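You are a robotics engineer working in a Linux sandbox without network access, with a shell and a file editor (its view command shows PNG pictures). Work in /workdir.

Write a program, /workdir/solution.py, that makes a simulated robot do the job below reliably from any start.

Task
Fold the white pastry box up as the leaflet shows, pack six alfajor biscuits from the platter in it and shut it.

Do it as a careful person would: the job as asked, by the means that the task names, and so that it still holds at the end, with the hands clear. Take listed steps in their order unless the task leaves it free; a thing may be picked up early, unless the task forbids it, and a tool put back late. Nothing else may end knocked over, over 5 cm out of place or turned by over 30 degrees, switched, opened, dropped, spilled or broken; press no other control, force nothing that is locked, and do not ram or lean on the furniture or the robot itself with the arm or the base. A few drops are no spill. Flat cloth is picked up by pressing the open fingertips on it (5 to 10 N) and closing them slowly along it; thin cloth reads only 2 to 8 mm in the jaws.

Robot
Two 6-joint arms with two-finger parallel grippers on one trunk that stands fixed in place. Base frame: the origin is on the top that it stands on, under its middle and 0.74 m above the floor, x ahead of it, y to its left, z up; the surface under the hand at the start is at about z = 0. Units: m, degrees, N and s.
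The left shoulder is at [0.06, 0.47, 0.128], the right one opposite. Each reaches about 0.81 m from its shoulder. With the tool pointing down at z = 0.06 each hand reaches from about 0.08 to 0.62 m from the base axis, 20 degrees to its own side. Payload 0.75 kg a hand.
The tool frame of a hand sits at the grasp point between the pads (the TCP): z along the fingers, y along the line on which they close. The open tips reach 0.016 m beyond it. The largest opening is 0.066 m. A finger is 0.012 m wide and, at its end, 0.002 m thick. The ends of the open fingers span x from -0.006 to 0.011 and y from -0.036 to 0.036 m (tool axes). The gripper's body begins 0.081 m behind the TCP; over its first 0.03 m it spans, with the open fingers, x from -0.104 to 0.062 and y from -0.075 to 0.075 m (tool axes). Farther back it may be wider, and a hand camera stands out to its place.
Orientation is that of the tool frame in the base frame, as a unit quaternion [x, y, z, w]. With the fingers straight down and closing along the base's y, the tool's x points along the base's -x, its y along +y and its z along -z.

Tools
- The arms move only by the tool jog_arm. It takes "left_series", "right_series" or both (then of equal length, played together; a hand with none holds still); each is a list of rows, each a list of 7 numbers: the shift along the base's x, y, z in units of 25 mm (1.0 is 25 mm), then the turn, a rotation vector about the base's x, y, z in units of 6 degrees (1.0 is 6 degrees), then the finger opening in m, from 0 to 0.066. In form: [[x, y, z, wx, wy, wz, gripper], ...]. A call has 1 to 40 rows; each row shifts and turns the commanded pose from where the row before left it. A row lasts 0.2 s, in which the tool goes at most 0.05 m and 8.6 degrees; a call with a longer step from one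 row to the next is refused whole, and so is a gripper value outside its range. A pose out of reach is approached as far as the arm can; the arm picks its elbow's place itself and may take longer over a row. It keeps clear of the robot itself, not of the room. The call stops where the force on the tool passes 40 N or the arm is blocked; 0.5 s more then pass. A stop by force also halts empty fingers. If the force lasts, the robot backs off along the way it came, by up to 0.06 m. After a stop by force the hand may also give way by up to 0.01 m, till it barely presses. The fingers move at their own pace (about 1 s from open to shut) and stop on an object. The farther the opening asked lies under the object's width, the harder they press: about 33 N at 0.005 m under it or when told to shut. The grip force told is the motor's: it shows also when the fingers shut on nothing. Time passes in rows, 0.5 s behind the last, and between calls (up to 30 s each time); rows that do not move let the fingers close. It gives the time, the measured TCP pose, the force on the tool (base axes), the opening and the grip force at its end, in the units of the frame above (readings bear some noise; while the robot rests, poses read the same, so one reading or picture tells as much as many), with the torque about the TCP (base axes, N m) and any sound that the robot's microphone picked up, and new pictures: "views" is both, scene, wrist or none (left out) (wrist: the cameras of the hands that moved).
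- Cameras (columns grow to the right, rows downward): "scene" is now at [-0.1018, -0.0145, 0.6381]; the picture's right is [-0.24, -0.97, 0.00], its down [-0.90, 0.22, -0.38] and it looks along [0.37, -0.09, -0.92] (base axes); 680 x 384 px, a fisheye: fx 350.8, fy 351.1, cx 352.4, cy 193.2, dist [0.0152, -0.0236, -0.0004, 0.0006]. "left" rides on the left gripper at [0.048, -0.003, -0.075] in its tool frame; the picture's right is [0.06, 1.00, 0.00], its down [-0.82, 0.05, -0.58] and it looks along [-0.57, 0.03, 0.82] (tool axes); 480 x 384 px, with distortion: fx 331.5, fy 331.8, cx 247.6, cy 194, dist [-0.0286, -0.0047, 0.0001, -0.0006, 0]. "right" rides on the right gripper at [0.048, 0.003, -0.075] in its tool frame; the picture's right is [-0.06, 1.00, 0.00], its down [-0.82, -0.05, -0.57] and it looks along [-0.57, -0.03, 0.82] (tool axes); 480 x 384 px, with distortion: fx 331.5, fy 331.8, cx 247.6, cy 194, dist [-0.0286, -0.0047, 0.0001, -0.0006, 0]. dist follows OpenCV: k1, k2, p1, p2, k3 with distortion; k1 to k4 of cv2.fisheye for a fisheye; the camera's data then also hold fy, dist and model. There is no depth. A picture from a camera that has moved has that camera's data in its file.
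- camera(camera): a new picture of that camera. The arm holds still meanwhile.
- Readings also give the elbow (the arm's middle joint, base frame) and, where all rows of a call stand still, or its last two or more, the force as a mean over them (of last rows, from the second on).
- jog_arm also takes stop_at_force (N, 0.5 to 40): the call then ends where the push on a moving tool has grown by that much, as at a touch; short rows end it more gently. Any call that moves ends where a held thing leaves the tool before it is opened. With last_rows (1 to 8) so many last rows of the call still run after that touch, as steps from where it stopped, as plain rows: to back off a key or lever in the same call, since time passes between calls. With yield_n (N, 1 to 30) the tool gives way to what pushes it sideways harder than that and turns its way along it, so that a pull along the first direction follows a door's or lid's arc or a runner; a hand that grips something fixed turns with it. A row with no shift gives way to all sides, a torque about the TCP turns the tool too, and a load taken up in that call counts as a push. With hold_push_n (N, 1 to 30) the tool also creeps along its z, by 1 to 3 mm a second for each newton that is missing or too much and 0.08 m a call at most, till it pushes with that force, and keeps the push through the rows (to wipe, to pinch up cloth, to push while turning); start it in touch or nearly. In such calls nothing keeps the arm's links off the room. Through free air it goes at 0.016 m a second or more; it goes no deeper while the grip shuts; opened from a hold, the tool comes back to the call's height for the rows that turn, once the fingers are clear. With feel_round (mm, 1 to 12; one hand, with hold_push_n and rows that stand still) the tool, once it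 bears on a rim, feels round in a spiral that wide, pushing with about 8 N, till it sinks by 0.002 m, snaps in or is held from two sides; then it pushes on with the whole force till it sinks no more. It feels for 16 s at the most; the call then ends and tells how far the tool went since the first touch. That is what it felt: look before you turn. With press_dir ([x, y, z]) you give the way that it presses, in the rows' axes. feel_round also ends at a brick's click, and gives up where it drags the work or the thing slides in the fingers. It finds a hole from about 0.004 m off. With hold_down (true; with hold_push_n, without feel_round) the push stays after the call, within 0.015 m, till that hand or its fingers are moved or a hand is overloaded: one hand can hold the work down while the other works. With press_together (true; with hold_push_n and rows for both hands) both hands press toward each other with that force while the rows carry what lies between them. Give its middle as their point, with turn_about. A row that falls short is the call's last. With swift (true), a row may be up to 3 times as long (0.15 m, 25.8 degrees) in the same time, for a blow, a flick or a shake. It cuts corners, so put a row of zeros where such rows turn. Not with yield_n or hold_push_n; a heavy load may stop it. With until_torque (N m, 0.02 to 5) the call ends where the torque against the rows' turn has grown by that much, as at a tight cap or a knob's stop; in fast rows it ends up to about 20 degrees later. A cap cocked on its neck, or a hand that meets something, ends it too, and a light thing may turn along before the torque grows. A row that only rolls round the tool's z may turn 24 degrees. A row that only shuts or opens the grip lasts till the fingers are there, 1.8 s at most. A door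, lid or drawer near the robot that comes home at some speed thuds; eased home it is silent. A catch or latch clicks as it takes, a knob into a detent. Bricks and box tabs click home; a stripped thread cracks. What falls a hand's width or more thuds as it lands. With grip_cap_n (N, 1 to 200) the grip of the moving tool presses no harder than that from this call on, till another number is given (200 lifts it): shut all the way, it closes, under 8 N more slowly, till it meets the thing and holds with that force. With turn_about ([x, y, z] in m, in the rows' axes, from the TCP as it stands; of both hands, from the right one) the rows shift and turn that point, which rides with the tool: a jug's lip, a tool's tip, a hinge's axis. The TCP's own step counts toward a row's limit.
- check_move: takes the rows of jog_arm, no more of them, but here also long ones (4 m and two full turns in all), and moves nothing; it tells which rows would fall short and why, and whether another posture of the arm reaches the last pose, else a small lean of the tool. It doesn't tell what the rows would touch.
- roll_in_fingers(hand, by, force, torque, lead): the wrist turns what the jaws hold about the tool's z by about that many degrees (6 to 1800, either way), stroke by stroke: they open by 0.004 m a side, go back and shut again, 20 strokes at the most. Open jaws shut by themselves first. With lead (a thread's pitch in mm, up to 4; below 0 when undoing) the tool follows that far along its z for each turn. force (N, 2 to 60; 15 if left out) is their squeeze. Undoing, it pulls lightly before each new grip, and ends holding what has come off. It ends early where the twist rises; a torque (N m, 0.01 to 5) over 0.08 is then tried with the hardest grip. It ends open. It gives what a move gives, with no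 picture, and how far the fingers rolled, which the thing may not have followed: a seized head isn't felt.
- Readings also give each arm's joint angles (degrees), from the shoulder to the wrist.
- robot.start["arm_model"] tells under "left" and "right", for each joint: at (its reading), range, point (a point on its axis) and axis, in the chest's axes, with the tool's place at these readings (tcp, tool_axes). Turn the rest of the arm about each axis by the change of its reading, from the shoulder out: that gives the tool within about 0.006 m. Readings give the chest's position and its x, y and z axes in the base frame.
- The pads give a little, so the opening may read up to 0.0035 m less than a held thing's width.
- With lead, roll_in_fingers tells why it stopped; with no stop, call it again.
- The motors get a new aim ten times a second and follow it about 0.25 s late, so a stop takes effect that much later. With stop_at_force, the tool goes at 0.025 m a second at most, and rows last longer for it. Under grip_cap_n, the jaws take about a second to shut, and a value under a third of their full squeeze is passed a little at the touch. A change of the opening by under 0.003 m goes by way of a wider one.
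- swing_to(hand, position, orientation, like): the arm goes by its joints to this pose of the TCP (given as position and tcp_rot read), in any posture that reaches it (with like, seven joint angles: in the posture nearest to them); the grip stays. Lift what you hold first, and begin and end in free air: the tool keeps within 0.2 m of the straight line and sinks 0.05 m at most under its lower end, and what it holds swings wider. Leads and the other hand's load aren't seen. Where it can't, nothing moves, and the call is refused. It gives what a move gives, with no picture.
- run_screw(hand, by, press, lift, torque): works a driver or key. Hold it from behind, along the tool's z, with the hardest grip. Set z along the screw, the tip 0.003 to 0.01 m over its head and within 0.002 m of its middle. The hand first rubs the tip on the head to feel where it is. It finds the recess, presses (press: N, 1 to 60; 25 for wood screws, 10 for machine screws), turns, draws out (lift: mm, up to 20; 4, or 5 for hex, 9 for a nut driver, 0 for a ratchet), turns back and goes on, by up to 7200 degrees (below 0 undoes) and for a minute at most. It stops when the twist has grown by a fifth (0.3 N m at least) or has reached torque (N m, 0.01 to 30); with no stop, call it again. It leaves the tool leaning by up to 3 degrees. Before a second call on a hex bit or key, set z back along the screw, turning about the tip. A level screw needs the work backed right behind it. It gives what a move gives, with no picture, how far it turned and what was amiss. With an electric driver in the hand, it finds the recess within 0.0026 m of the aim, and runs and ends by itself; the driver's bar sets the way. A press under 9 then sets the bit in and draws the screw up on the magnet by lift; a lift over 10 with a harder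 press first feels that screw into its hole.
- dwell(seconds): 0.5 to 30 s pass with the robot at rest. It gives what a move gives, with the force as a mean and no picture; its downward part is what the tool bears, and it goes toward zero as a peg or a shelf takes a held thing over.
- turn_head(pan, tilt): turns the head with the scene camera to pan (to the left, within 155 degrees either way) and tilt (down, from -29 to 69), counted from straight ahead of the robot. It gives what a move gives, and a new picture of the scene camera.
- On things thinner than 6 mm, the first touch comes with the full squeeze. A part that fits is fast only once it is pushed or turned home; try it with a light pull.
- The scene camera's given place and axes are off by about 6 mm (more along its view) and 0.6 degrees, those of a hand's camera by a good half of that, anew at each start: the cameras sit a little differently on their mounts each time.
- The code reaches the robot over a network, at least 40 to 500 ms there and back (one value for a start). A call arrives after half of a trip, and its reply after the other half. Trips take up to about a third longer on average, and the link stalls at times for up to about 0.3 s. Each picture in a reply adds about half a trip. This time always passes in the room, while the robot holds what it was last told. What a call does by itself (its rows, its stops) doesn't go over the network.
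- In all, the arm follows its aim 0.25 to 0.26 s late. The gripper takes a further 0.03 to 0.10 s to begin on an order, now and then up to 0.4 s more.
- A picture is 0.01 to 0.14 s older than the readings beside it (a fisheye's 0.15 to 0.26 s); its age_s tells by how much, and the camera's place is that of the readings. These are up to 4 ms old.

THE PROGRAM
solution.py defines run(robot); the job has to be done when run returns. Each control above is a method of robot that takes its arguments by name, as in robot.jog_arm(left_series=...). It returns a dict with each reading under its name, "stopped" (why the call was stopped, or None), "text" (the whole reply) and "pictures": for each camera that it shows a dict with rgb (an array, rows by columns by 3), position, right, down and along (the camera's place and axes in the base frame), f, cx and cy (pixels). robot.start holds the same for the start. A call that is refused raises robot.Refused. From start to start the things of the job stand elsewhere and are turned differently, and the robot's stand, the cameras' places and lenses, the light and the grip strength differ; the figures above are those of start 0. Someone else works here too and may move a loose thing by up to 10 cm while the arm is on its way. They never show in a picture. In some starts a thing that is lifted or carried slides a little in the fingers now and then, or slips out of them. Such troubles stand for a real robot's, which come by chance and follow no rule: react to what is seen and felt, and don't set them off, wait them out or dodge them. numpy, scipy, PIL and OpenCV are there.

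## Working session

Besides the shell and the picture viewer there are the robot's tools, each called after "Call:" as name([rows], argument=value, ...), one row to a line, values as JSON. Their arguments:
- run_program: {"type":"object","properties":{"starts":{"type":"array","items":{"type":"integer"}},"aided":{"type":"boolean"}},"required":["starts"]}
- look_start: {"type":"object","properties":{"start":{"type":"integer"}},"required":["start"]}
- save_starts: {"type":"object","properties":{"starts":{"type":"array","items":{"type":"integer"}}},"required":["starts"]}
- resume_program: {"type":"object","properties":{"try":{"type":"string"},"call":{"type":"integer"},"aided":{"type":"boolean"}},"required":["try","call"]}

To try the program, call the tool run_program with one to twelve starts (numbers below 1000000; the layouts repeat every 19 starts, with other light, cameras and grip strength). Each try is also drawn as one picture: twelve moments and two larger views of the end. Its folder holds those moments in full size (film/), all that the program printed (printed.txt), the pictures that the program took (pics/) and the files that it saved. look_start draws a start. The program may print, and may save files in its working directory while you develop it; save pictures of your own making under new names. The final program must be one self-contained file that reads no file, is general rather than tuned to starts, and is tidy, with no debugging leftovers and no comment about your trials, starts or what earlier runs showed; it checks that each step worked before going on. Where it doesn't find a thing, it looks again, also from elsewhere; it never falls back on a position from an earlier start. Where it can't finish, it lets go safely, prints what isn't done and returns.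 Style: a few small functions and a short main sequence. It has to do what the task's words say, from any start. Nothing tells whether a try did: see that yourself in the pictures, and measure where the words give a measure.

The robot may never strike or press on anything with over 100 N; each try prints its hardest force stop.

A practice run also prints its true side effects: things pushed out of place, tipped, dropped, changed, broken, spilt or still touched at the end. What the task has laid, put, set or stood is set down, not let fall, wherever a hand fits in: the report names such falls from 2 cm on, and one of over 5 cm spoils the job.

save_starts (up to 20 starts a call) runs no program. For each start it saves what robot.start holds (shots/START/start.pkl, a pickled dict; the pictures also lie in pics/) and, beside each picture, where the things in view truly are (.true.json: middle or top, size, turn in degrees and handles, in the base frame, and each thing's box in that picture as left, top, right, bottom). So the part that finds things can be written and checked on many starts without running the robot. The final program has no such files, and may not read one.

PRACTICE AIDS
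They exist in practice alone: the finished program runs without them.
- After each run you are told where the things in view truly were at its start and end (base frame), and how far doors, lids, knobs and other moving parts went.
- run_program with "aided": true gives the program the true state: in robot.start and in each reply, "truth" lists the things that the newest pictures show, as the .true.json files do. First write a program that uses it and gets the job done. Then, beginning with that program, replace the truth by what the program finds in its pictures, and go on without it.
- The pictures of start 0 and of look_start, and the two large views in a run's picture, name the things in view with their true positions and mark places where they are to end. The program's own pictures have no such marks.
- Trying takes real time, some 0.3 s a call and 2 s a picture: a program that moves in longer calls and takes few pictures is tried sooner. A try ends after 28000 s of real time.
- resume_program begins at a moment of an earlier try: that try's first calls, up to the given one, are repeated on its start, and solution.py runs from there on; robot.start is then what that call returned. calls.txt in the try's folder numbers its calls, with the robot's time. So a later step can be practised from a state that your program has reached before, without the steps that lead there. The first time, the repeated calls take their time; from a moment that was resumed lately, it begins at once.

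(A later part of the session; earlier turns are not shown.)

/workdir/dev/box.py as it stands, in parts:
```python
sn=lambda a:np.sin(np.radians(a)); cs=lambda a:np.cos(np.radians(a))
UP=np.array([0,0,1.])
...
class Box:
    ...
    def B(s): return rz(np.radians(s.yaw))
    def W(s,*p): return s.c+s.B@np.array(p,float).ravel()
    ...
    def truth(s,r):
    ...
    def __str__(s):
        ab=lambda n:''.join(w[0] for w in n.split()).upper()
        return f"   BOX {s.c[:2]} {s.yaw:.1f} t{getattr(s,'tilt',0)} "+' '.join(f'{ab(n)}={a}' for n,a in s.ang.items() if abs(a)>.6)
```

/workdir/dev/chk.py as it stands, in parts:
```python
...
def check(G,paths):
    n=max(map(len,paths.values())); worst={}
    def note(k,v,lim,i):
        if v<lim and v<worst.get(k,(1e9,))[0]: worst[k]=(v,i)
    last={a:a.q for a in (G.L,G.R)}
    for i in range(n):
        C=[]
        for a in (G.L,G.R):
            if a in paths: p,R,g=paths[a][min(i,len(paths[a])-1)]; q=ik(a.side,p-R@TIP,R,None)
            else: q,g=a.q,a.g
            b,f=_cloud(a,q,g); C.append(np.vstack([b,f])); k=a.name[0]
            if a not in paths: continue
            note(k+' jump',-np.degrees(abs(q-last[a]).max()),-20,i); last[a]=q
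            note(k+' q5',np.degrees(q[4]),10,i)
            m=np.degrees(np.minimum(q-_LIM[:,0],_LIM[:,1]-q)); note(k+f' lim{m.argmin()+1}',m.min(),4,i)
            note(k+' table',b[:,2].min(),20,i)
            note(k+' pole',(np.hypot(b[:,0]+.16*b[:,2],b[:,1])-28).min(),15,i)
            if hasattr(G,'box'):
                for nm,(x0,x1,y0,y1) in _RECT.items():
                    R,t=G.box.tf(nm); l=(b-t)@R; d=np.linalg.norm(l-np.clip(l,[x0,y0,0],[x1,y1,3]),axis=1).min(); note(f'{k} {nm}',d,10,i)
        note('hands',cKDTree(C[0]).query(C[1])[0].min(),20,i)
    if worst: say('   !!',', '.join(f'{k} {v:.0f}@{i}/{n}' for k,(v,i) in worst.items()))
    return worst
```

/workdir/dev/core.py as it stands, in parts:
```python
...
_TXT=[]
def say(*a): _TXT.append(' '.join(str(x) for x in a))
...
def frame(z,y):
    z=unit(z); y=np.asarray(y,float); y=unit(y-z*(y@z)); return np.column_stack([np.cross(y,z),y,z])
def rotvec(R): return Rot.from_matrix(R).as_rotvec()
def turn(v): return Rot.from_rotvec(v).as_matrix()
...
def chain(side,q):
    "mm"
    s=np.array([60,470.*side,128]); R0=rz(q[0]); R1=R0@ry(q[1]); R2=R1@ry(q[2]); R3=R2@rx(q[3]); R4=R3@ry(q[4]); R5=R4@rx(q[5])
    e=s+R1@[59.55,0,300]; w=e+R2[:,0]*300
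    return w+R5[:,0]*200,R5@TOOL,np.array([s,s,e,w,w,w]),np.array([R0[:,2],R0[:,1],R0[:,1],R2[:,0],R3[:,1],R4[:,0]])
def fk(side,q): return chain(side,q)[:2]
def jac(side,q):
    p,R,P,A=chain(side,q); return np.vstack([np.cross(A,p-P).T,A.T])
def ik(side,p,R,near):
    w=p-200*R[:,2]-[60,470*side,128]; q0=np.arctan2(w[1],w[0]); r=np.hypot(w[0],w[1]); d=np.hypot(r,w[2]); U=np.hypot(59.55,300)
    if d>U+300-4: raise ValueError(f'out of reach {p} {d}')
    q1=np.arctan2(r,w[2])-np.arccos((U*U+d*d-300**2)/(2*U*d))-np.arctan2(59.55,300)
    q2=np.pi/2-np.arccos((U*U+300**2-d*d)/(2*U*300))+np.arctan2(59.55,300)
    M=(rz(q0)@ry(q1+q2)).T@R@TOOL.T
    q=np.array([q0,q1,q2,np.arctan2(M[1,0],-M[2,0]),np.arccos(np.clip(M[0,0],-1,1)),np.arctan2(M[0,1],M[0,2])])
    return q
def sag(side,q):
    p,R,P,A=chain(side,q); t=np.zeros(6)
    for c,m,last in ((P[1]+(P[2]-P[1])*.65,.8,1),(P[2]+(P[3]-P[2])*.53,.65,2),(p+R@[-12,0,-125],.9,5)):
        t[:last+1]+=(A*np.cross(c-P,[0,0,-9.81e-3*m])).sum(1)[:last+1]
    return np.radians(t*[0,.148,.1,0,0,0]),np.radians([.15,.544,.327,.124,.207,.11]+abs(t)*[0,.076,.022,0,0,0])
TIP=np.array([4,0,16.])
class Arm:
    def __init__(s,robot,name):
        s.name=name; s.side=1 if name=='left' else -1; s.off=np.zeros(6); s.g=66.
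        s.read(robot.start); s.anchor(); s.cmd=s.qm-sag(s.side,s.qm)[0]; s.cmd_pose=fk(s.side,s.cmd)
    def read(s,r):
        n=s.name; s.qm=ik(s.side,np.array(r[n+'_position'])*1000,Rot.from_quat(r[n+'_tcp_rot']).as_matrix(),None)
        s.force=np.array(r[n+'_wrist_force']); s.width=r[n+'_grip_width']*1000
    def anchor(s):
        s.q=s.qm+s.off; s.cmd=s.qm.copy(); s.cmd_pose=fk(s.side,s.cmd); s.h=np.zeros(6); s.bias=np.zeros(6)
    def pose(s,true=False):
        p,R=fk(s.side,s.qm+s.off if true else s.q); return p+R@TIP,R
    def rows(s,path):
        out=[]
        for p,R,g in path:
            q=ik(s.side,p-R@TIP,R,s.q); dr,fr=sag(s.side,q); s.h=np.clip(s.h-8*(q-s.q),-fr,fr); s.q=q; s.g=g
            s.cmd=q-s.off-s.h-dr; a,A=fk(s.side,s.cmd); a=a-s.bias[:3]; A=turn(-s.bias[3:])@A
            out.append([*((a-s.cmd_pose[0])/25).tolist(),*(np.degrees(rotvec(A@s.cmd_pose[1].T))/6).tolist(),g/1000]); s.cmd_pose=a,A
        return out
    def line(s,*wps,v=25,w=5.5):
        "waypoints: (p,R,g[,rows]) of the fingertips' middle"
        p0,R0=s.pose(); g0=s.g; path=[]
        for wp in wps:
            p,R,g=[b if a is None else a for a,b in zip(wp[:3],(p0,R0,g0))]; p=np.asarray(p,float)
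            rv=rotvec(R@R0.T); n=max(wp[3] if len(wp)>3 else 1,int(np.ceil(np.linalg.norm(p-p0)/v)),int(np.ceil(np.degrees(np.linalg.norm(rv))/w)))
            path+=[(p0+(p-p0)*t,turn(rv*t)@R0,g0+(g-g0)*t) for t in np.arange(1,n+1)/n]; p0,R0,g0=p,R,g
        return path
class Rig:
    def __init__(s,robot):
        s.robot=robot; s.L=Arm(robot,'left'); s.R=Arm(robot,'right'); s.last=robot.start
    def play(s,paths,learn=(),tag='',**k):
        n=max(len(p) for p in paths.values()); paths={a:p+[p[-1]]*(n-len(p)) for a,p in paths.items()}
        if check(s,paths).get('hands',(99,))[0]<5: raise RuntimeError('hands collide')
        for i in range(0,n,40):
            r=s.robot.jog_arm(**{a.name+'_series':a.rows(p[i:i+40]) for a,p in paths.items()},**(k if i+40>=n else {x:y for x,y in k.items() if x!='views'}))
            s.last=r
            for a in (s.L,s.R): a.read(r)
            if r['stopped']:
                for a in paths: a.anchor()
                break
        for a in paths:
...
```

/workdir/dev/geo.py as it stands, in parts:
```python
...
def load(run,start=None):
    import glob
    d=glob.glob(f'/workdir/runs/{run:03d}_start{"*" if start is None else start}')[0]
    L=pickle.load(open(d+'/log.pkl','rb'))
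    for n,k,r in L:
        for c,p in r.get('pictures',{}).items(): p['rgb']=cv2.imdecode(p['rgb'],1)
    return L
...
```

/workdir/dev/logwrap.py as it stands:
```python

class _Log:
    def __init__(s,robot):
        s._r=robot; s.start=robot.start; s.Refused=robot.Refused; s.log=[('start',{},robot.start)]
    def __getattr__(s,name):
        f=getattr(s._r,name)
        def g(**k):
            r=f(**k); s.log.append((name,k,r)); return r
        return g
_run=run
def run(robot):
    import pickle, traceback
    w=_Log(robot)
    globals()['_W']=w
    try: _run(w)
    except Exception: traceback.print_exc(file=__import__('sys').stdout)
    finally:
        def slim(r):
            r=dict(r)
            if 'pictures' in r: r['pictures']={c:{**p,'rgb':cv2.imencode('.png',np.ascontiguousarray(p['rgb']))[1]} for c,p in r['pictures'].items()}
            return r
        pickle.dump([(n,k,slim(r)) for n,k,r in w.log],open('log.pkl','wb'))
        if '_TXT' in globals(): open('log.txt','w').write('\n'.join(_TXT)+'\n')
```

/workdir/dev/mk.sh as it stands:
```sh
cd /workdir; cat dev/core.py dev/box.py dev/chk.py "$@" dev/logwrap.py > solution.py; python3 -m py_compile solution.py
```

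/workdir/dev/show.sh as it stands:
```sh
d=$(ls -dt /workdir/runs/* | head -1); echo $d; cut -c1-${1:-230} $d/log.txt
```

```bash
cd /workdir; bash dev/show.sh
```

```text
/workdir/runs/015_start12
2 t7.3  l [305. 119. 110.] e [-0.3  0.5 -3.5] F [-7.  7. -1.] g 39.7 
2 t7.3  r [129. -95.  72.] e [-0.9 -0.3 -3.4] F [ 1. -9. -2.] g 66.0  BOX [250.1 -76.9] 174.1 t0 
3 t10.5  l [289. -46.  10.] e [-0.1 -0.2 -0.3] F [ 3. -3.  3.] g 39.7  BOX [250.2 -76.9] 174.1 t0 
4 t11.8  l [289. -46.  -2.] e [-1.3 -2.5  8.5] F [ 1. -0. 10.] g 39.7  BOX [250.9 -78.9] 174.0 t0 
5 t13.7 == 30 0 r [132. -97.  17.] e [-0.1 -0.9  0.8] F [-2.  2.  5.] g 66.0  BOX [250.8 -79. ] 174.0 t0 
6 t16.2 nudge r [132. -97.  15.] e [-0.   0.6 -0.4] F [ 1. -8. -1.] g 66.0  BOX [253.3 -79.7] 174.6 t0 
7 t18.0  r [132. -98.  23.] e [ 0.3  0.1 -0.3] F [0. 2. 3.] g 66.0  BOX [253.3 -79.7] 174.6 t0 
8 t19.9 wedge r [ 148. -100.   15.] e [-6.2  2.4  4.5] F [-6.  5.  1.] g 66.0  BOX [253.3 -79.8] 174.6 t0 
9 t21.4 wedge r [ 158. -101.   15.] e [-9.5  3.8  4.4] F [-8. 10. -1.] g 66.0  BOX [258.9 -80.5] 176.6 t0 
10 t22.7 up r [ 164. -105.   22.] e [-10.   2.  -2.] F [-9. 11. -3.] g 66.0  BOX [264.  -81.6] 179.0 t0 
11 t24.2 out r [ 143. -110.   23.] e [-0.5  1.1 -0.4] F [ 0. 10. -4.] g 66.0  BOX [265.  -81.7] 179.4 t0 
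12 t26.1 == 40 0 r [ 148. -111.   17.] e [-0.4 -0.1 -0.3] F [-1.  1.  5.] g 66.0  BOX [264.9 -81.7] 179.5 t0 
13 t28.8 nudge r [ 148. -111.   15.] e [ 0.7 -0.2  0.4] F [ 1.  6. -4.] g 66.0  BOX [265.1 -81.6] 179.6 t0 RS=0.9
14 t30.9  r [ 143. -111.   27.] e [ 0.4  1.  -0.2] F [-0.  1.  4.] g 66.0  BOX [265.  -81.7] 179.4 t0 RS=0.9
15 t32.8 wedge r [ 159. -111.   20.] e [-6.2  1.9  4.7] F [-8.  5.  2.] g 66.0  BOX [265.  -81.7] 179.4 t0 RS=0.9
16 t34.3 wedge r [ 169. -111.   20.] e [-9.2  3.4  4.3] F [-10.   6.   1.] g 66.0  BOX [270.9 -82.4] 182.3 t0 
17 t35.6 up r [ 176. -116.   27.] e [-9.   0.9 -2.3] F [-10.   9.  -3.] g 66.0  BOX [277.2 -82.1] 185.9 t0 
18 t37.1 out r [ 157. -125.   27.] e [ 0.5  0.  -0. ] F [-1.  9. -3.] g 66.0  BOX [277.7 -82.3] 186.1 t0 
19 t39.4 == 50 0 r [ 165. -124.   17.] e [ 0.1  0.  -0.2] F [-1.  1.  5.] g 66.0  BOX [277.7 -82.3] 186.1 t0 
20 t41.9 nudge r [ 165. -124.   15.] e [0.3 0.4 0.6] F [ 2.  8. -4.] g 66.0  BOX [278.4 -82.1] 186.4 t0 RS=1.1
21 t44.5  r [ 156. -126.   32.] e [-0.5 -0.5 -0.2] F [ 1. -4.  2.] g 66.0  BOX [278.4 -82.1] 186.4 t0 RS=1.1
22 t45.6 wedge r [ 172. -124.   24.] e [-16.3  -2.4   7.2] F [ 1. -4.  2.] g 66.0  right hand out of reach, approached as far as the arm can BOX [278.4 -82.1] 186.4 t0 RS=1.1
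23 t47.1 wedge r [ 182. -123.   24.] e [-17.   -3.1   7.4] F [-3.  3.  1.] g 66.0  BOX [278.4 -82.1] 186.4 t0 RS=1.1
24 t48.4 up r [ 182. -123.   32.] e [-15.8  -2.9   3. ] F [ 1. -0. -7.] g 66.0  BOX [278.4 -82.1] 186.4 t0 RS=1.1
25 t49.9 out r [ 154. -126.   32.] e [-16.   -2.    4.3] F [ 4. -7.  2.] g 66.0  BOX [278.2 -82. ] 186.3 t0 RS=1.1
26 t52.6 == 45 1 r [ 166. -125.   17.] e [-16.   -3.9   3.6] F [-0.  2.  4.] g 66.0  BOX [278.3 -82.1] 186.5 t0 RS=1.1
27 t55.1 nudge r [ 166. -125.   15.] e [-14.9  -3.6   4.8] F [ 1.  8. -4.] g 66.0  BOX [278.1 -82.1] 186.5 t0 RS=1.1
28 t56.9  r [ 167. -125.   11.] e [-16.1  -4.2   3.1] F [-0. -5.  2.] g 66.0  BOX [277.8 -82.1] 186.4 t0 RS=1.1
29 t58.8 wedge r [ 183. -123.    4.] e [-19.2  -2.9   3.8] F [-4. -7.  2.] g 66.0  BOX [277.8 -82.1] 186.4 t0 RS=1.1
30 t61.1 roll r [ 174. -124.   22.] e [-17.8  -1.8   4.5] F [-0.  2.  5.] g 66.0  BOX [277.8 -82.1] 186.4 t0 RS=1.1
31 t62.6 wedge r [ 184. -123.   22.] e [-23.9  -1.    4.3] F [-8.  4.  5.] g 65.7  BOX [277.7 -82.1] 186.4 t0 RS=1.1
32 t63.9 up r [ 184. -123.   30.] e [-16.9  -2.    4.4] F [-0.  2. -5.] g 66.0  BOX [277.7 -82.1] 186.4 t0 RS=1.1
33 t65.4 out r [ 156. -126.   30.] e [-15.8  -2.2   5.6] F [ 2. -3. -2.] g 66.0  BOX [277.5 -82.3] 186.2 t0 RS=1.1
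34 t71.6 ear r [ 171. -193.   17.] e [-16.4  -3.5   3.2] F [-2. -6.  3.] g 66.0  BOX [277.5 -82.3] 186.2 t0 RS=1.1
35 t73.5 push r [ 169. -174.   10.] e [-18.1  -7.    1.5] F [ -8. -16.   6.] g 66.0  BOX [277.5 -82.3] 186.2 t0 
36 t74.8 8 r [ 169. -173.   18.] e [-18.9  -6.4   1.1] F [-2. -3. -8.] g 66.0  BOX [277.7 -82.1] 186.4 t0 RS=0.7 RBE=7.6
37 t76.1 20 r [ 169. -171.   29.] e [-16.1  -2.8   4. ] F [-0.  1. -8.] g 66.0  BOX [277.7 -82.1] 186.4 t0 RS=1.2
38 t77.4 35 r [ 168. -165.   42.] e [-15.5  -3.4   3.9] F [ 1. -0. -7.] g 66.0  BOX [277.7 -82.1] 186.4 t0 RS=1.2
39 t78.7 50 r [ 167. -157.   53.] e [-15.1  -3.7   3.4] F [ 1.  1. -7.] g 66.0  BOX [277.7 -82. ] 186.4 t0 RS=1.2
40 t79.8  r [ 170. -177.   60.] e [-15.8  -2.1   4.1] F [ 3.  8. -2.] g 66.0  BOX [277.7 -82.1] 186.4 t0 RS=1.2
```

```bash
cd /workdir; cat > dev/stiff.py <<'E'
import sys; sys.path.insert(0,'dev')
from geo import load
exec(open('dev/core.py').read())
np.set_printoptions(precision=3)
D=[]
for run in (10,11,12,14,15):
    L=load(run)
    for name,side in (('left',1),('right',-1)):
        r=L[0][2]; qm=ik(side,np.array(r[name+'_position'])*1000,Rot.from_quat(r[name+'_tcp_rot']).as_matrix(),None)
        p,R=fk(side,qm-sag(side,qm)[0]); rows=[]
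        for n,k,r in L[1:]:
            if r['stopped'] or any('reach' in x for x in r): break
            for row in k.get(name+'_series',[]): p=p+np.array(row[:3])*25; R=turn(np.radians(np.array(row[3:6])*6))@R
            if name+'_position' not in r: continue
            qm=ik(side,np.array(r[name+'_position'])*1000,Rot.from_quat(r[name+'_tcp_rot']).as_matrix(),None); qc=ik(side,p,R,None)
            J=jac(side,qm); J[:3]/=1000; tau=-J.T@np.r_[r[name+'_wrist_force'],r[name+'_wrist_torque']]
            if name+'_series' in k: rows.append((qc-qm,tau,sag(side,qm)[0]))
        D.append(np.array(rows))
for j in range(6):
    x=np.concatenate([d[:,0,j]+d[:,2,j]-(d[:,0,j]+d[:,2,j]).mean() for d in D]); y=np.concatenate([d[:,1,j]-d[:,1,j].mean() for d in D]); g=np.concatenate([d[:,2,j]-d[:,2,j].mean() for d in D])
    A=np.c_[y,g] if j in(1,2) else y[:,None]
    c=np.linalg.lstsq(A,x,rcond=None)[0]; print(j,'deg/Nm',np.degrees(c[0]),'K',1/c[0],c[1:],'res deg',np.degrees((x-A@c).std()),'tau sd',y.std(),'means',np.degrees([(d[:,0,j]+d[:,2,j]-c[0]*d[:,1,j]).mean() for d in D]))
E
python3 dev/stiff.py
```

```text
0 deg/Nm 0.2931278908618953 K 195.46341818451094 [] res deg 0.1926860113485934 tau sd 1.5408457027375788 means [-0.021  0.041 -0.052 -0.011 -0.097  0.105  0.003 -0.065  0.049  0.022]
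1 deg/Nm 0.2829081395452773 K 202.52432328449345 [1.175] res deg 0.9178257637787013 tau sd 1.8849121079862967 means [ 0.475 -0.257  0.465 -0.352  0.389 -0.108  0.144 -0.331  0.412 -0.434]
2 deg/Nm 0.17010739584738618 K 336.8212136084071 [-2.687] res deg 0.2339813149083779 tau sd 2.461392279767393 means [-0.095 -0.374 -0.086 -0.34   0.139 -0.262 -0.024 -0.218  0.042  0.231]
3 deg/Nm 0.6135997251765002 K 93.37647518763369 [] res deg 0.22566375283026657 tau sd 0.5141731570238792 means [-0.214 -0.03  -0.423  0.109 -0.782  0.066 -0.238  0.057 -0.303 -0.506]
4 deg/Nm -0.030359830976218836 K -1887.2232707080184 [] res deg 0.33442639500951826 tau sd 1.6510744414991578 means [-0.079  0.389 -0.105  0.275 -0.463  0.561 -0.082  0.02  -0.201 -0.123]
5 deg/Nm 0.8650049607585227 K 66.23751551995686 [] res deg 0.2666180164528299 tau sd 0.03817540084095644 means [ 0.189  0.219  0.273  0.212  0.691  0.078  0.09  -0.     0.243  0.218]
```

```bash
cd /workdir; cat > dev/stiff.py <<'E'
import sys; sys.path.insert(0,'dev')
from geo import load
exec(open('dev/core.py').read())
np.set_printoptions(precision=2)
L=load(15); name,side='right',-1
for name,side in (('right',-1),('left',1)):
    r=L[0][2]; qm=ik(side,np.array(r[name+'_position'])*1000,Rot.from_quat(r[name+'_tcp_rot']).as_matrix(),None)
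    p,R=fk(side,qm-sag(side,qm)[0])
    for i,(n,k,r) in enumerate(L[:22 if side<0 else 12]):
        for row in k.get(name+'_series',[]): p=p+np.array(row[:3])*25; R=turn(np.radians(np.array(row[3:6])*6))@R
        qm=ik(side,np.array(r[name+'_position'])*1000,Rot.from_quat(r[name+'_tcp_rot']).as_matrix(),None); qc=ik(side,p,R,None)
        J=jac(side,qm); J[:3]/=1000; tau=-J.T@np.r_[r[name+'_wrist_force'],r[name+'_wrist_torque']]
        print(i,np.degrees(qc-qm+sag(side,qm)[0]),-J[:3].T@r[name+'_wrist_force'],r[name+'_wrist_torque'],np.degrees(sag(side,qm)[1]))
E
python3 dev/stiff.py
```

```text
0 [ 0. -0. -0. -0.  0.  0.] [ 0.03  0.06 -0.06  0.02 -0.08  0.  ] [0.04, -0.04, 0.02] [0.15 0.89 0.41 0.12 0.21 0.11]
1 [-0.   -0.   -0.02  0.    0.02  0.11] [-0.2   0.54  0.86 -0.12  0.26  0.  ] [0.03, 0.22, 0.02] [0.15 0.89 0.41 0.12 0.21 0.11]
2 [ 0.23  0.53 -0.37 -0.53  0.29  0.18] [ 0.87 -1.08 -3.44 -0.3  -1.8  -0.  ] [0.25, 0.09, 0.05] [0.15 0.99 0.4  0.12 0.21 0.11]
3 [ 0.15  0.38 -0.15 -0.37  0.2   0.23] [ 0.34 -0.48 -2.35 -0.31 -1.34 -0.  ] [0.06, 0.06, 0.04] [0.15 0.99 0.4  0.12 0.21 0.11]
4 [ 0.11  0.39 -0.16 -0.27  0.25  0.14] [ 0.68 -0.17 -2.09 -0.1  -1.34 -0.  ] [0.1, 0.09, 0.03] [0.15 0.99 0.4  0.12 0.21 0.11]
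5 [-0.09  0.88  0.29 -0.49 -0.15  0.53] [-0.8   1.99  1.77  0.07  0.31 -0.  ] [-0.3, -0.03, -0.1] [0.15 1.   0.39 0.12 0.21 0.11]
6 [ 0.19  0.53 -0.09 -0.29 -0.05  0.46] [ 0.82 -1.13 -3.29 -0.31 -1.66 -0.  ] [0.24, 0.03, 0.17] [0.15 1.   0.39 0.12 0.21 0.11]
7 [-0.03  0.74  0.44 -0.52 -0.16  0.32] [ 0.03  1.41  1.42  0.47  0.17 -0.  ] [-0.16, -0.02, -0.13] [0.15 1.   0.39 0.12 0.21 0.11]
8 [-0.93 -0.59  0.58 -0.79 -0.41 -0.03] [-2.58  0.84  2.15 -0.36  1.28  0.  ] [-0.25, 0.09, -0.16] [0.15 1.   0.39 0.12 0.21 0.11]
9 [-1.29 -0.58  0.65 -1.06 -0.26  0.  ] [-3.92  0.78  3.76 -0.43  2.49 -0.  ] [-0.28, 0.14, -0.2] [0.15 1.   0.39 0.12 0.21 0.11]
10 [-1.36 -1.41  0.46 -1.1  -0.03 -0.44] [-4.32  0.    3.35 -0.71  2.68  0.  ] [-0.22, 0.23, -0.18] [0.15 0.99 0.39 0.12 0.21 0.11]
11 [ 0.12 -1.41  0.58 -0.35 -0.15  0.03] [-0.73 -0.43  2.86  0.48  1.99 -0.  ] [0.01, 0.11, 0.01] [0.15 0.98 0.39 0.12 0.21 0.11]
12 [-0.29  0.48  0.58 -0.21 -0.56  0.16] [-0.59  1.83  1.61  0.13  0.25  0.  ] [-0.24, -0.03, -0.14] [0.15 0.97 0.39 0.12 0.21 0.11]
13 [ 0.22 -1.22  0.37 -0.03  0.13  0.21] [-0.24 -1.01  1.37  0.13  1.29  0.  ] [0.28, 0.07, 0.17] [0.15 0.97 0.39 0.12 0.21 0.11]
14 [-0.07  0.66  0.44 -0.29  0.08  0.25] [-0.27  1.42  1.21  0.42 -0.03  0.  ] [0.0, 0.08, -0.04] [0.15 0.98 0.39 0.12 0.21 0.11]
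15 [-1.06 -0.65  0.61 -0.61 -0.48  0.05] [-3.41  1.23  2.59 -0.15  1.43  0.  ] [-0.29, 0.12, -0.21] [0.15 0.98 0.39 0.12 0.21 0.11]
16 [-1.31 -0.55  0.66 -1.04 -0.11  0.21] [-4.24  0.89  2.8  -0.36  1.91  0.  ] [-0.23, 0.16, -0.17] [0.15 0.98 0.39 0.12 0.21 0.11]
17 [-1.24 -1.54  0.66 -1.35 -0.18  0.08] [-4.62 -0.26  2.87 -0.49  2.65  0.  ] [-0.17, 0.18, -0.22] [0.15 0.97 0.39 0.12 0.21 0.11]
18 [ 0.35 -1.44  0.76 -0.7  -0.29  0.47] [-0.97 -0.28  2.5   0.56  1.63 -0.  ] [-0.14, -0.15, -0.18] [0.15 0.95 0.39 0.12 0.21 0.11]
19 [-0.07  0.43  0.62 -0.49 -0.28  0.56] [-0.34  1.88  1.55  0.2   0.17  0.  ] [-0.29, -0.03, -0.11] [0.15 0.95 0.39 0.12 0.21 0.11]
20 [ 0.17 -1.48  0.76 -0.25 -0.08  0.33] [-0.27 -0.7   2.22  0.28  1.61 -0.  ] [0.27, 0.17, 0.11] [0.15 0.95 0.39 0.12 0.21 0.11]
21 [-0.13  0.64  0.43 -0.52  0.03  0.46] [ 0.6   0.44 -1.01 -0.24 -0.87  0.  ] [0.17, 0.21, 0.25] [0.15 0.95 0.38 0.12 0.21 0.11]
0 [ 0.  0. -0.  0.  0. -0.] [ 0.17  0.31  0.13  0.14 -0.16 -0.  ] [0.01, -0.03, -0.01] [0.15 0.73 0.41 0.12 0.21 0.11]
1 [-0.07  0.03 -0.02  0.11  0.01 -0.06] [0.15 0.02 0.16 0.13 0.08 0.  ] [0.1, -0.05, 0.03] [0.15 0.73 0.41 0.12 0.21 0.11]
2 [-0.08  0.58 -0.49 -0.35 -0.17  0.02] [ 0.54 -0.43 -3.18 -0.29 -1.88  0.  ] [0.19, 0.1, -0.12] [0.15 0.96 0.41 0.12 0.21 0.11]
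3 [ 0.01  0.93  0.34 -0.59  0.03  0.61] [-0.81  2.13  2.22  0.04  0.93 -0.  ] [0.19, 0.04, -0.1] [0.15 1.16 0.41 0.12 0.21 0.11]
4 [ 0.12  1.65  0.61 -0.06 -0.44 -0.02] [-0.34  5.78  3.64  0.36  0.75  0.  ] [0.29, 0.11, -0.08] [0.15 1.16 0.41 0.12 0.21 0.11]
5 [ 0.08  1.61  0.62  0.09 -0.44 -0.07] [-0.18  7.23  3.87  0.45  0.45 -0.  ] [0.24, 0.11, -0.17] [0.15 1.16 0.41 0.12 0.21 0.11]
6 [-0.05  1.57  0.65  0.12 -0.18 -0.02] [-0.6   5.76  3.45  0.29  0.65 -0.  ] [0.19, 0.15, -0.11] [0.15 1.16 0.41 0.12 0.21 0.11]
7 [-0.05  1.57  0.65  0.12 -0.18 -0.02] [-0.22  6.35  3.49  0.39  0.47 -0.  ] [0.12, 0.1, -0.04] [0.15 1.16 0.41 0.12 0.21 0.11]
8 [-0.05  1.58  0.64  0.09 -0.15  0.16] [-0.41  5.96  3.38  0.33  0.53  0.  ] [0.17, 0.11, -0.01] [0.15 1.16 0.41 0.12 0.21 0.11]
9 [-0.29  1.57  0.58  0.16  0.23  0.13] [-0.93  6.01  3.9   0.26  0.92  0.  ] [0.11, 0.13, 0.08] [0.15 1.16 0.41 0.12 0.21 0.11]
10 [-0.43  1.51  0.71  0.16  0.15  0.19] [-1.46  7.81  4.73  0.25  0.99  0.  ] [0.05, 0.09, 0.11] [0.15 1.16 0.41 0.12 0.21 0.11]
11 [-0.38  1.54  0.62 -0.    0.33  0.3 ] [-1.05  5.58  3.29  0.16  0.65 -0.  ] [-0.04, 0.05, 0.04] [0.15 1.16 0.41 0.12 0.21 0.11]
```

```bash
cd /workdir; cat > dev/stiff.py <<'E'
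import sys; sys.path.insert(0,'dev')
from geo import load
exec(open('dev/core.py').read())
np.set_printoptions(precision=2)
def series(run,name):
    side=1 if name=='left' else -1; L=load(run)
    r=L[0][2]; qm=ik(side,np.array(r[name+'_position'])*1000,Rot.from_quat(r[name+'_tcp_rot']).as_matrix(),None)
    p,R=fk(side,qm-sag(side,qm)[0]); o=[]
    for i,(n,k,r) in enumerate(L):
        for row in k.get(name+'_series',[]): p=p+np.array(row[:3])*25; R=turn(np.radians(np.array(row[3:6])*6))@R
        if name+'_position' not in r: o.append(None); continue
        qm=ik(side,np.array(r[name+'_position'])*1000,Rot.from_quat(r[name+'_tcp_rot']).as_matrix(),None); qc=ik(side,p,R,None)
        o.append((side,qm,np.degrees(qc-qm+sag(side,qm)[0]),np.array(r[name+'_wrist_force']),np.array(r[name+'_wrist_torque'])))
    return o
if __name__=='__main__':
  for run,name,pairs,f in ((12,'right',[(8,28),(12,28),(18,28),(19,9),(20,9)],None),(12,'left',[(6,5)],None),(15,'left',[(4,3)],None),(15,'right',[(9,7),(16,14)],None)):
    S=series(run,name)
    for a,b in pairs:
        side,q,d,F,T=S[a]; J=jac(side,q)[:3]/1000; df=F-S[b][3]
        print(run,name,a,'dq',d,'free',S[b][2],'dF',df,'tau',-J.T@df,'T',T-S[b][4])
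E
python3 dev/stiff.py
```

```text
12 right 8 dq [ 1.12 -1.58  0.92  0.59 -0.14  0.13] free [ 0.64 -1.76  0.48  0.43  0.72  0.11] dF [3.7 0.  2.5] tau [ 1.38  1.46  1.33  0.29  0.38 -0.  ] T [-0.25  0.4   0.1 ]
12 right 12 dq [ 1.38 -1.3   0.76  1.02  0.24 -0.11] free [ 0.64 -1.76  0.48  0.43  0.72  0.11] dF [ 5.2 -0.4  3.2] tau [ 2.05  1.86  1.73  0.49  0.51 -0.  ] T [-0.25  0.36  0.1 ]
12 right 18 dq [ 1.87 -0.9   0.2   1.02  0.89  0.05] free [ 0.64 -1.76  0.48  0.43  0.72  0.11] dF [ 5.8 -1.9  2.6] tau [ 2.69  1.5   1.44  0.82  0.45 -0.  ] T [-0.25  0.31  0.02]
12 right 19 dq [ 1.8  -1.18 -0.17  1.    1.   -0.34] free [ 0.19 -1.46 -0.33  0.3   0.51  0.18] dF [10.1 -4.1 -0.6] tau [4.92 0.15 1.15 1.83 0.94 0.  ] T [ 0.13 -0.2  -0.16]
12 right 20 dq [ 1.77 -1.15 -0.36  1.    1.12 -0.07] free [ 0.19 -1.46 -0.33  0.3   0.51  0.18] dF [10.5 -3.3 -1.9] tau [ 4.83 -0.4   1.07  1.84  1.17 -0.  ] T [ 0.07 -0.18 -0.15]
12 left 6 dq [ 0.01  1.86  0.75 -0.41 -0.66  0.5 ] free [ 0.05  0.86  0.51 -0.7  -0.34  0.59] dF [-0.7  0.5  8. ] tau [0.3  4.15 2.47 0.34 0.07 0.  ] T [ 0.13  0.31 -0.21]
15 left 4 dq [ 0.12  1.65  0.61 -0.06 -0.44 -0.02] free [ 0.01  0.93  0.34 -0.59  0.03  0.61] dF [-2.   2.4  7.1] tau [ 0.48  3.63  1.41  0.31 -0.18  0.  ] T [0.1  0.07 0.02]
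15 right 9 dq [-1.29 -0.58  0.65 -1.06 -0.26  0.  ] free [-0.03  0.74  0.44 -0.52 -0.16  0.32] dF [-8.5  8.4 -3.9] tau [-3.91 -0.65  2.3  -0.88  2.29 -0.  ] T [-0.12  0.16 -0.07]
15 right 16 dq [-1.31 -0.55  0.66 -1.04 -0.11  0.21] free [-0.07  0.66  0.44 -0.29  0.08  0.25] dF [-9.4  5.2 -3.1] tau [-3.95 -0.56  1.57 -0.78  1.93  0.  ] T [-0.23  0.08 -0.13]
```

```bash
cd /workdir; cp dev/core.py dev/core_old.py; python3 - <<'E'
s=open('dev/core.py').read()
s=s[:s.index('TIP=np.array')]+'''TIP=np.array([4,0,16.])
GIVE=np.radians([.32,.21,.15,.42,.45,.8])
def to(p=None,R=None,g=None,f=(0,0,0),n=1): return p,R,g,np.array(f,float),n
class Arm:
    def __init__(s,robot,name):
        s.name=name; s.side=1 if name=='left' else -1; s.off=np.zeros(6); s.g=66.
        s.read(robot.start); s.anchor(); s.cmd_pose=fk(s.side,s.qm-sag(s.side,s.qm)[0])
    def read(s,r):
        n=s.name; s.qm=ik(s.side,np.array(r[n+'_position'])*1000,Rot.from_quat(r[n+'_tcp_rot']).as_matrix(),None)
        s.force=np.array(r[n+'_wrist_force']); s.width=r[n+'_grip_width']*1000
    def anchor(s):
        s.q=s.qm+s.off; s.cmd_pose=fk(s.side,s.qm); s.h=np.zeros(6); s.bias=np.zeros(6); s.f=np.zeros(3)
    def pose(s,true=False):
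        p,R=fk(s.side,s.qm+s.off if true else s.q); return p+R@TIP,R
    def aim(s,p,R,g,f):
        q=ik(s.side,p-R@TIP,R,s.q); dr,fr=sag(s.side,q); _,_,P,A=chain(s.side,q)
        load=GIVE*(np.cross(A,p-P)@f)/1000
        s.h=np.clip(s.h-8*(q-s.q),-fr,fr); s.q=q; s.g=g; s.f=f
        a,A=fk(s.side,q-s.off-s.h-dr+load); a=a-s.bias[:3]; A=turn(-s.bias[3:])@A
        row=np.r_[(a-s.cmd_pose[0])/25,np.degrees(rotvec(A@s.cmd_pose[1].T))/6,g/1000]; s.cmd_pose=a,A
        return row
    def line(s,*wps,v=25,w=5.5):
        p0,R0=s.pose(); g0=s.g; f0=s.f; path=[]
        for p,R,g,f,n in wps:
            p,R,g=[b if a is None else a for a,b in zip((p,R,g),(p0,R0,g0))]; p=np.asarray(p,float); rv=rotvec(R@R0.T)
            n=int(np.ceil(max(n,np.linalg.norm(p-p0)/v,np.degrees(np.linalg.norm(rv))/w,np.linalg.norm(f-f0)/8)))
            path+=[(p0+(p-p0)*t,turn(rv*t)@R0,g0+(g-g0)*t,f0+(f-f0)*t) for t in np.arange(1,n+1)/n]; p0,R0,g0,f0=p,R,g,f
        return path
class Rig:
    def __init__(s,robot):
        s.robot=robot; s.L=Arm(robot,'left'); s.R=Arm(robot,'right'); s.last=robot.start
    def play(s,paths,learn=(),tag='',views=None,**k):
        n=max(len(p) for p in paths.values())
        if check(s,paths).get('hands',(99,))[0]<5: raise RuntimeError('hands collide')
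        rows=np.array([[a.aim(*p[min(i,len(p)-1)]) for a,p in paths.items()] for i in range(n)])
        parts=np.ceil(np.maximum(np.linalg.norm(rows[...,:3],axis=2)/1.95,np.linalg.norm(rows[...,3:6],axis=2)/1.4).max(1)+1e-9).astype(int)
        rows[...,:6]/=parts[:,None,None]; rows=np.repeat(rows,parts,0)
        for i in range(0,len(rows),40):
            r=s.robot.jog_arm(**{a.name+'_series':rows[i:i+40,j].tolist() for j,a in enumerate(paths)},**k,**({'views':views} if views and i+40>=len(rows) else {}))
            s.last=r; bad=r['stopped'] or [x for x in r if 'reach' in x]
            for a in (s.L,s.R): a.read(r)
            if bad:
                for a in paths: a.anchor()
                break
        for a in paths:
            p,R=a.pose(); t,T=a.pose(True)
            say(f"{len(_W.log)-1} t{r['time']:.0f} {tag} {a.name[0]}",p.round().astype(int),'e',t-p,'F',a.force.round().astype(int),'g',round(a.width,1),bad or '',*[v for k_,v in r.items() if 'sound' in k_ or 'hear' in k_])
            if a in learn and not bad and np.linalg.norm(t-p)<9: a.bias+=.7*jac(a.side,a.q)@(a.qm+a.off-a.q)
        if hasattr(s,'box'): s.box.truth(r); _TXT[-1]+=str(s.box)[2:]
        return r
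    def go(s,a,*wps,v=25,w=5.5,free=False,**k): return s.play({a:a.line(*wps,v=v,w=w)},learn=(a,) if free else (),**k)
'''
open('dev/core.py','w').write(s)
s=open('dev/chk.py').read()
s=s.replace("p,R,g=paths[a][min(i,len(paths[a])-1)]","p,R,g,_=paths[a][min(i,len(paths[a])-1)]")
open('dev/chk.py','w').write(s)
s=open('dev/box.py').read()
s=s.replace('f"   BOX {s.c[:2]} {s.yaw:.1f} t{getattr(s,\'tilt\',0)} "','f"   B {s.c[0]:.0f} {s.c[1]:.0f} {s.yaw:.1f} "+(f"tilt{s.tilt} " if getattr(s,"tilt",0) else "")')
open('dev/box.py','w').write(s)
E
cat > dev/e5.py <<'E'
def run(robot):
    G=Rig(robot); L,R=G.L,G.R; X=G.box=Box(); W=X.W
    R.off=np.radians([-0.67,-0.25,0.56,0.89,0.02,2.36]); L.off=np.radians([0.24,-0.19,-0.36,-1.17,0.41,-1.66])
    for a in (L,R): a.q=a.qm+a.off
    X.truth(robot.turn_head(pan=-20,tilt=66))
    def ori(z,y,cam):
        T=X.B@frame(z,y)
        return T if T[:,0]@X.B@cam>0 else T@np.diag([-1,-1,1])
    H=ori([0,sn(25),-cs(25)],[1,0,0],[0,-1,0])
    def hold(x):
        G.go(L,to(W(x,-20,80),H,40),to(W(x,-20,10),n=4),free=True); G.go(L,to(W(x,-20,3),n=2),to(f=(0,0,-22)),tag='hold')
    def crease(s,name,forces,top=178,wait=0):
        d=X.B@[-s,0,0]; tilt=12
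        T=ori([-s*sn(tilt),0,-cs(tilt)],[1,0,0],[0,1,0]); inw=T[:,1]*np.sign(T[:,1]@d)
        F=lambda x,z:W(s*x,10,z)+inw*33
        G.play({L:L.line(to(W(-s*35,-200,110),H,40)),R:R.line(to(W(0,100,130),T,66),to(F(146,80)))},learn=(L,R))
        hold(-s*35)
        for P in forces:
            G.go(R,to(F(146,40),T,66),to(F(146,7),n=3),free=True)
            G.go(R,to(F(144,0),f=(0,0,-3),n=2),to(F(139.4,0),f=(0,0,-3),n=2),to(f=d*P-UP*3,n=2),tag=f'push {P}')
            G.go(R,*[to(F(89+50.4*cs(a),50.4*sn(a)),f=d*(P*cs(a)+m*sn(a))+UP*(m*cs(a)-P*sn(a))) for a,m in ((6,2),(15,3),(26,4),(38,4),(48,4))],tag='lift')
            G.go(R,to(F(89+50.4*cs(48),50.4*sn(48)),n=2),to(F(150,45)),tag='rel')
            if X.ang[name]>10: break
        else: return
        T=ori([-s*sn(20),0,-cs(20)],[1,0,0],[0,1,0])
        G.go(R,to(W(s*160,10,50),T,0),to(W(s*155,10,6)),tag='behind',free=True)
        arc=lambda b,r=38,o=3.5:W(s*(89+r*cs(b)+o*sn(b)),10,1.5+r*sn(b)-o*cs(b))
        push=lambda b,F=4,**k:to(arc(b,**k),f=F*(d*sn(b)+UP*cs(b)))
        G.go(R,to(W(s*135,10,6)),*[push(b) for b in range(20,91,10)],tag='90')
        G.go(R,*[push(b) for b in range(100,151,10)],tag='150')
        for b in (165,175,185,195):
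            if b<=top: G.go(R,push(b,o=2),tag=f'{b}')
        if wait: robot.dwell(seconds=wait)
        G.go(R,*[to(arc(b,o=6)) for b in range(160,69,-15)],to(arc(70,90)),tag='rel',views='scene')
    crease(-1,'left side',(12,15,18),top=195)
    G.go(L,to(n=3),to(L.pose()[0]+[0,0,70]),to(W(35,-200,110),H,40))
    crease(1,'right side',(12,15,18),top=175,wait=25)
    G.go(L,to(n=3),to(L.pose()[0]+[0,0,70]),to(W(35,-200,110),H,40))
E
bash dev/mk.sh dev/e5.py
```

```text
(no output)
```

Call:
run_program(starts=[12], aided=true)

```text
start 12: the program ran to its end; ended at 91 s after 41 calls; force stops 0; side effects: none; picture: runs/016_start12/film.png
truly, at the start (base frame, m): white pastry box middle [0.25, -0.077, 0.002], turned 174.0 degrees; alfajor biscuit middle [0.224, 0.169, 0.017], turned 106.0 degrees; white pastry box inside top [0.25, -0.078, 0.003], turned 174.0 degrees; alfajor biscuit middle [0.141, 0.234, 0.017], turned -104.0 degrees; alfajor biscuit middle [0.149, 0.161, 0.017], turned -154.0 degrees; alfajor biscuit middle [0.298, 0.177, 0.017], turned 6.0 degrees; alfajor biscuit middle [0.291, 0.25, 0.017], turned 56.0 degrees; alfajor biscuit middle [0.216, 0.242, 0.017], turned 156.0 degrees; white pastry box left lid wing middle [0.334, -0.268, 0.002], turned to 0.0 degrees (shut 90.0, open 0.0); white pastry box lid flap middle [0.223, -0.336, 0.002], turned to 0.0 degrees (shut 90.0, open 0.0); white pastry box lid middle [0.232, -0.254, 0.002], turned to -0.0 degrees (shut 90.0, open 0.0); platter middle [0.22, 0.206, 0.006], turned 96.0 degrees; white pastry box left back ear middle [0.354, -0.179, 0.002], turned to 0.0 degrees (shut 90.0, open 0.0); white pastry box back wall middle [0.241, -0.168, 0.002], turned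 to -0.0 degrees (shut 90.0, open 0.0); white pastry box right lid wing middle [0.129, -0.246, 0.002], turned to 0.0 degrees (shut 90.0, open 0.0); white pastry box left side middle [0.364, -0.089, 0.002], turned to -0.0 degrees (shut 90.0, open 0.0)
truly, at the end (base frame, m): white pastry box middle [0.246, -0.078, 0.002], turned 173.0 degrees; alfajor biscuit middle [0.224, 0.169, 0.017], turned 106.0 degrees; white pastry box inside top [0.246, -0.08, 0.003], turned 173.0 degrees; alfajor biscuit middle [0.141, 0.234, 0.017], turned -104.0 degrees; alfajor biscuit middle [0.149, 0.161, 0.017], turned -154.0 degrees; alfajor biscuit middle [0.298, 0.177, 0.017], turned 6.0 degrees; alfajor biscuit middle [0.291, 0.25, 0.017], turned 56.0 degrees; alfajor biscuit middle [0.216, 0.242, 0.017], turned 156.0 degrees; white pastry box right side middle [0.133, -0.065, 0.002], turned to 0.1 degrees (shut 90.0, open 0.0); white pastry box right back ear middle [0.122, -0.155, 0.002], turned to 0.1 degrees (shut 90.0, open 0.0); white pastry box right front ear middle [0.144, 0.027, 0.002], turned to 0.0 degrees (shut 90.0, open 0.0); white pastry box inner wall middle [0.264, 0.069, 0.002], turned to -0.0 degrees (shut 90.0, open 0.0); white pastry box wall top middle [0.261, 0.041, 0.002], turned to -0.0 degrees (shut 90.0, open 0.0); white pastry box back wall middle [0.235, -0.169, 0.002], turned to 0.0 degrees (shut 90.0, open 0.0); white pastry box front wall middle [0.257, 0.013, 0.002], turned to 0.0 degrees (shut 90.0, open 0.0); platter middle [0.22, 0.206, 0.006], turned 96.0 degrees
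truly, parts that move: white pastry box left lid wing turns from 90 (shut) to 0 (open) degrees: 0 at the start, 0 to 0 on the way, 0 at the end; white pastry box lid flap turns from 90 (shut) to 0 (open) degrees: 0 at the start, 0 to 0 on the way, 0 at the end; white pastry box lid turns from 90 (shut) to 0 (open) degrees: -0 at the start, -0 to -0 on the way, -0 at the end; white pastry box left back ear turns from 90 (shut) to 0 (open) degrees: 0 at the start, -78.8 to 0 on the way, -39.8 at the end; white pastry box back wall turns from 90 (shut) to 0 (open) degrees: -0 at the start, -0 to 0.1 on the way, 0 at the end; white pastry box right lid wing turns from 90 (shut) to 0 (open) degrees: 0 at the start, 0 to 0 on the way, 0 at the end; white pastry box left side turns from 90 (shut) to 0 (open) degrees: -0 at the start, -0 to 161.5 on the way, 89.9 at the end; white pastry box left front ear turns from 90 (shut) to 0 (open) degrees: -0 at the start, -78.8 to -0 on the way, -39.8 at the end
```

```bash
cd /workdir; bash dev/show.sh
```

```text
/workdir/runs/016_start12
2 t8  l [236 126 110] e [-0.   0.2 -2.9] F [-4  7 -1] g 39.7 
2 t8  r [362 -98  87] e [-1.1 -0.4 -3.4] F [ -9 -10  -3] g 66.0  B 250 -77 174.1 
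3 t11  l [217 -53  10] e [ 0.3 -0.1 -0.7] F [ 2 -3  3] g 39.7  B 250 -77 174.1 
4 t13 hold l [217 -53   3] e [-0.1 -0.4  2.4] F [ 2 -4 27] g 39.7  B 250 -77 174.1 
5 t15  r [362 -99  14] e [ 0.5 -0.6  0.4] F [1 3 4] g 66.0  B 250 -77 174.1 
6 t17 push 12 r [356 -98   7] e [-0.5 -0.6  0.5] F [20 10 -1] g 66.0  B 250 -77 174.0 
7 t19 lift r [339 -97  44] e [-14.    4.3  -8.6] F [ 9  9 -3] g 66.0  B 250 -78 173.8 
8 t21 rel r [ 366 -100   52] e [ 0.1  0.2 -1.3] F [ -9 -10  -1] g 66.0  B 250 -78 173.8 
9 t22  r [ 362 -100   14] e [-0.7 -0.2 -0.5] F [2 2 4] g 66.0  B 250 -78 173.8 
10 t24 push 15 r [355 -99   7] e [-0.7 -0.4  0.6] F [15  2 -3] g 66.0  B 250 -78 173.8 
11 t26 lift r [338 -98  44] e [-16.8   4.3 -10.4] F [ 8 10 -3] g 66.0  B 248 -78 173.3 LS=3.7
12 t28 rel r [ 363 -102   52] e [-0.   0.5 -0.9] F [-10  -9  -2] g 66.0  B 248 -78 173.3 LS=3.7
13 t30  r [ 359 -102   14] e [0.3 0.6 0.2] F [1 2 4] g 66.0  B 248 -78 173.3 LS=3.7
14 t32 push 18 r [ 353 -101    7] e [-1.2 -0.1  0.4] F [23  8  1] g 66.0  B 247 -78 173.3 LS=3.5
15 t34 lift r [336 -99  44] e [-10.6   0.6  -6.9] F [10  7  0] g 66.0  B 246 -79 173.0 LS=58.6
16 t36 rel r [ 362 -104   52] e [-0.6  0.7 -0.2] F [-9 -9 -1] g 66.0  B 246 -78 173.0 LS=28.0
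17 t38 behind r [ 399 -107    6] e [-0.8 -0.6 -1.9] F [-3 -3  2] g 0.0  B 246 -78 173.0 LS=28.0
18 t41 90 r [ 337 -100   40] e [-1.  -0.2 -1.6] F [14 10 -3] g 0.0  B 246 -78 173.0 LS=91.2
19 t43 150 r [303 -95  24] e [ 5.5 -1.7  5.3] F [13  7  4] g 0.0  B 246 -78 173.0 LS=136.2 LFE=-2.5 LBE=-2.5
   !! hands 18@0/1
20 t44 165 r [298 -95  13] e [ 7.1 -1.9 11.6] F [ 8 -1 25] g 0.0  B 246 -78 173.0 LS=143.5 LFE=-15.5 LBE=-15.5
   !! hands 15@0/1
21 t45 175 r [296 -95   7] e [ 6.3 -1.8 14.8] F [ 7 -2 25] g 0.0  B 246 -78 173.2 LS=150.0 LFE=-37.2 LBE=-37.1
   !! hands 13@0/1
22 t46 185 r [296 -94   0] e [ 3.8 -1.2 15.1] F [ 1 -6 24] g 0.0  B 246 -78 173.2 LS=160.7 LFE=-76.2 LBE=-76.2
   !! r left back ear 9@0/1, hands 13@0/1
23 t47 195 r [296 -94  -6] e [ 2.7 -1.1 21.1] F [ -4 -11  36] g 0.0  B 246 -78 173.2 LS=161.5 LFE=-78.8 LBE=-78.8
   !! hands 16@0/11
24 t51 rel r [ 367 -103   85] e [ 4.5  3.6 40.2] F [-10  -7  -4] g 0.0  B 246 -78 173.3 LS=89.9 LFE=-78.8 LBE=-78.8
25 t55  l [235 124 110] e [  5.1 -20.4  44.9] F [ 6 -9  1] g 39.7  B 246 -78 173.2 LS=89.9 LFE=-39.8 LBE=-39.8
26 t59  l [305 116 110] e [  4.8 -18.3  42.5] F [-7  6 -3] g 39.7 
26 t59  r [132 -75  87] e [ 3.2  3.2 32.2] F [-1 -9 -2] g 65.7  B 246 -78 173.1 LS=89.9 LFE=-39.8 LBE=-39.8
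27 t62  l [283 -63  10] e [  5.6 -17.7  42.2] F [ 1 -3  3] g 39.7  B 246 -78 173.2 LS=89.9 LFE=-39.8 LBE=-39.8
28 t64 hold l [283 -63   3] e [-1.4 -5.1 10.3] F [ 2 -2  4] g 39.7  B 246 -78 173.2 LS=89.9 LFE=-39.8 LBE=-39.8
29 t66  r [132 -75  14] e [ 2.   2.2 32.7] F [0 1 4] g 65.7  B 246 -78 173.2 LS=89.9 LFE=-39.8 LBE=-39.8
   !! hands 19@3/6
30 t68 push 12 r [139 -75   7] e [14.8 -1.5 29.8] F [0 4 2] g 65.7  B 246 -78 173.2 LS=89.9 LFE=-39.8 LBE=-39.8
31 t70 lift r [155 -77  44] e [13.8 -0.1 27.2] F [ 0  0 -6] g 65.7  B 246 -78 173.2 LS=89.9 LFE=-39.8 LBE=-39.8
32 t72 rel r [128 -74  52] e [ 2.8  4.7 31.8] F [ 1  0 -6] g 65.7  B 246 -78 173.2 LS=89.9 LFE=-39.8 LBE=-39.8
33 t73  r [132 -75  14] e [ 2.6  2.  32.4] F [0 1 5] g 65.7  B 246 -78 173.2 LS=89.9 LFE=-39.8 LBE=-39.8
   !! hands 19@3/6
34 t76 push 15 r [139 -75   7] e [18.6 -2.8 29.7] F [ 0 -1  2] g 65.7  B 246 -78 173.2 LS=89.9 LFE=-39.8 LBE=-39.8
35 t78 lift r [155 -77  44] e [15.9 -1.6 25.2] F [ 0  2 -6] g 65.7  B 246 -78 173.2 LS=89.9 LFE=-39.8 LBE=-39.8
36 t79 rel r [128 -74  52] e [ 2.8  4.8 31.8] F [ 1  0 -6] g 65.7  B 246 -78 173.2 LS=89.9 LFE=-39.8 LBE=-39.8
37 t81  r [132 -75  14] e [ 1.8  2.7 32. ] F [-2  1  4] g 65.7  B 246 -78 173.2 LS=89.9 LFE=-39.8 LBE=-39.8
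   !! hands 19@3/7
38 t83 push 18 r [139 -75   7] e [21.3 -2.7 29.4] F [0 2 2] g 65.7  B 246 -78 173.2 LS=89.9 LFE=-39.8 LBE=-39.8
39 t85 lift r [155 -77  44] e [18.6 -2.5 24.3] F [ 0  0 -6] g 65.7  B 246 -78 173.2 LS=89.9 LFE=-39.8 LBE=-39.8
40 t87 rel r [128 -74  52] e [ 2.6  4.8 31.9] F [ 0  2 -5] g 65.7  B 246 -78 173.2 LS=89.9 LFE=-39.8 LBE=-39.8
41 t91  l [235 124 110] e [  4.9 -20.3  43.3] F [ 5 -9  1] g 39.7  B 246 -78 173.1 LS=89.9 LFE=-39.8 LBE=-39.8
```

```bash
cd /workdir; python3 - <<'E'
import sys; sys.path.insert(0,'dev')
from geo import *
L=load(16); base=set(L[21][2])
for i in (22,23,24,25):
    r=L[i][2]; print(i,r['stopped'],{k:r[k] for k in r if k not in base}); print('  ',[l for l in r['text'].split('\n') if not any(l.startswith(x) for x in('left_','right_','chest','head','time','left j','right j'))], r['left_position'],r['left_wrist_force'])
E
sed -n 22,28p runs/016_start12/calls.txt | cut -c1-200
```

```text
22 None {}
   [] [0.2139, -0.0489, 0.0174] [0.0, -1.5, 25.8]
23 None {}
   [] [0.214, -0.0489, 0.0174] [-0.2, -0.7, 24.5]
24 None {}
   [] [0.2138, -0.0491, 0.018] [-0.9, 0.7, 0.0]
25 None {"left joints allow a turn about the tool's z of": [120.0, -230.0]}
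   [] [0.2408, 0.1102, 0.1664] [6.0, -9.0, 0.6]
22 46.0 s jog_arm
23 47.3 s jog_arm
24 50.9 s jog_arm
25 55.1 s jog_arm
26 58.8 s jog_arm
27 62.2 s jog_arm
28 64.1 s jog_arm
```

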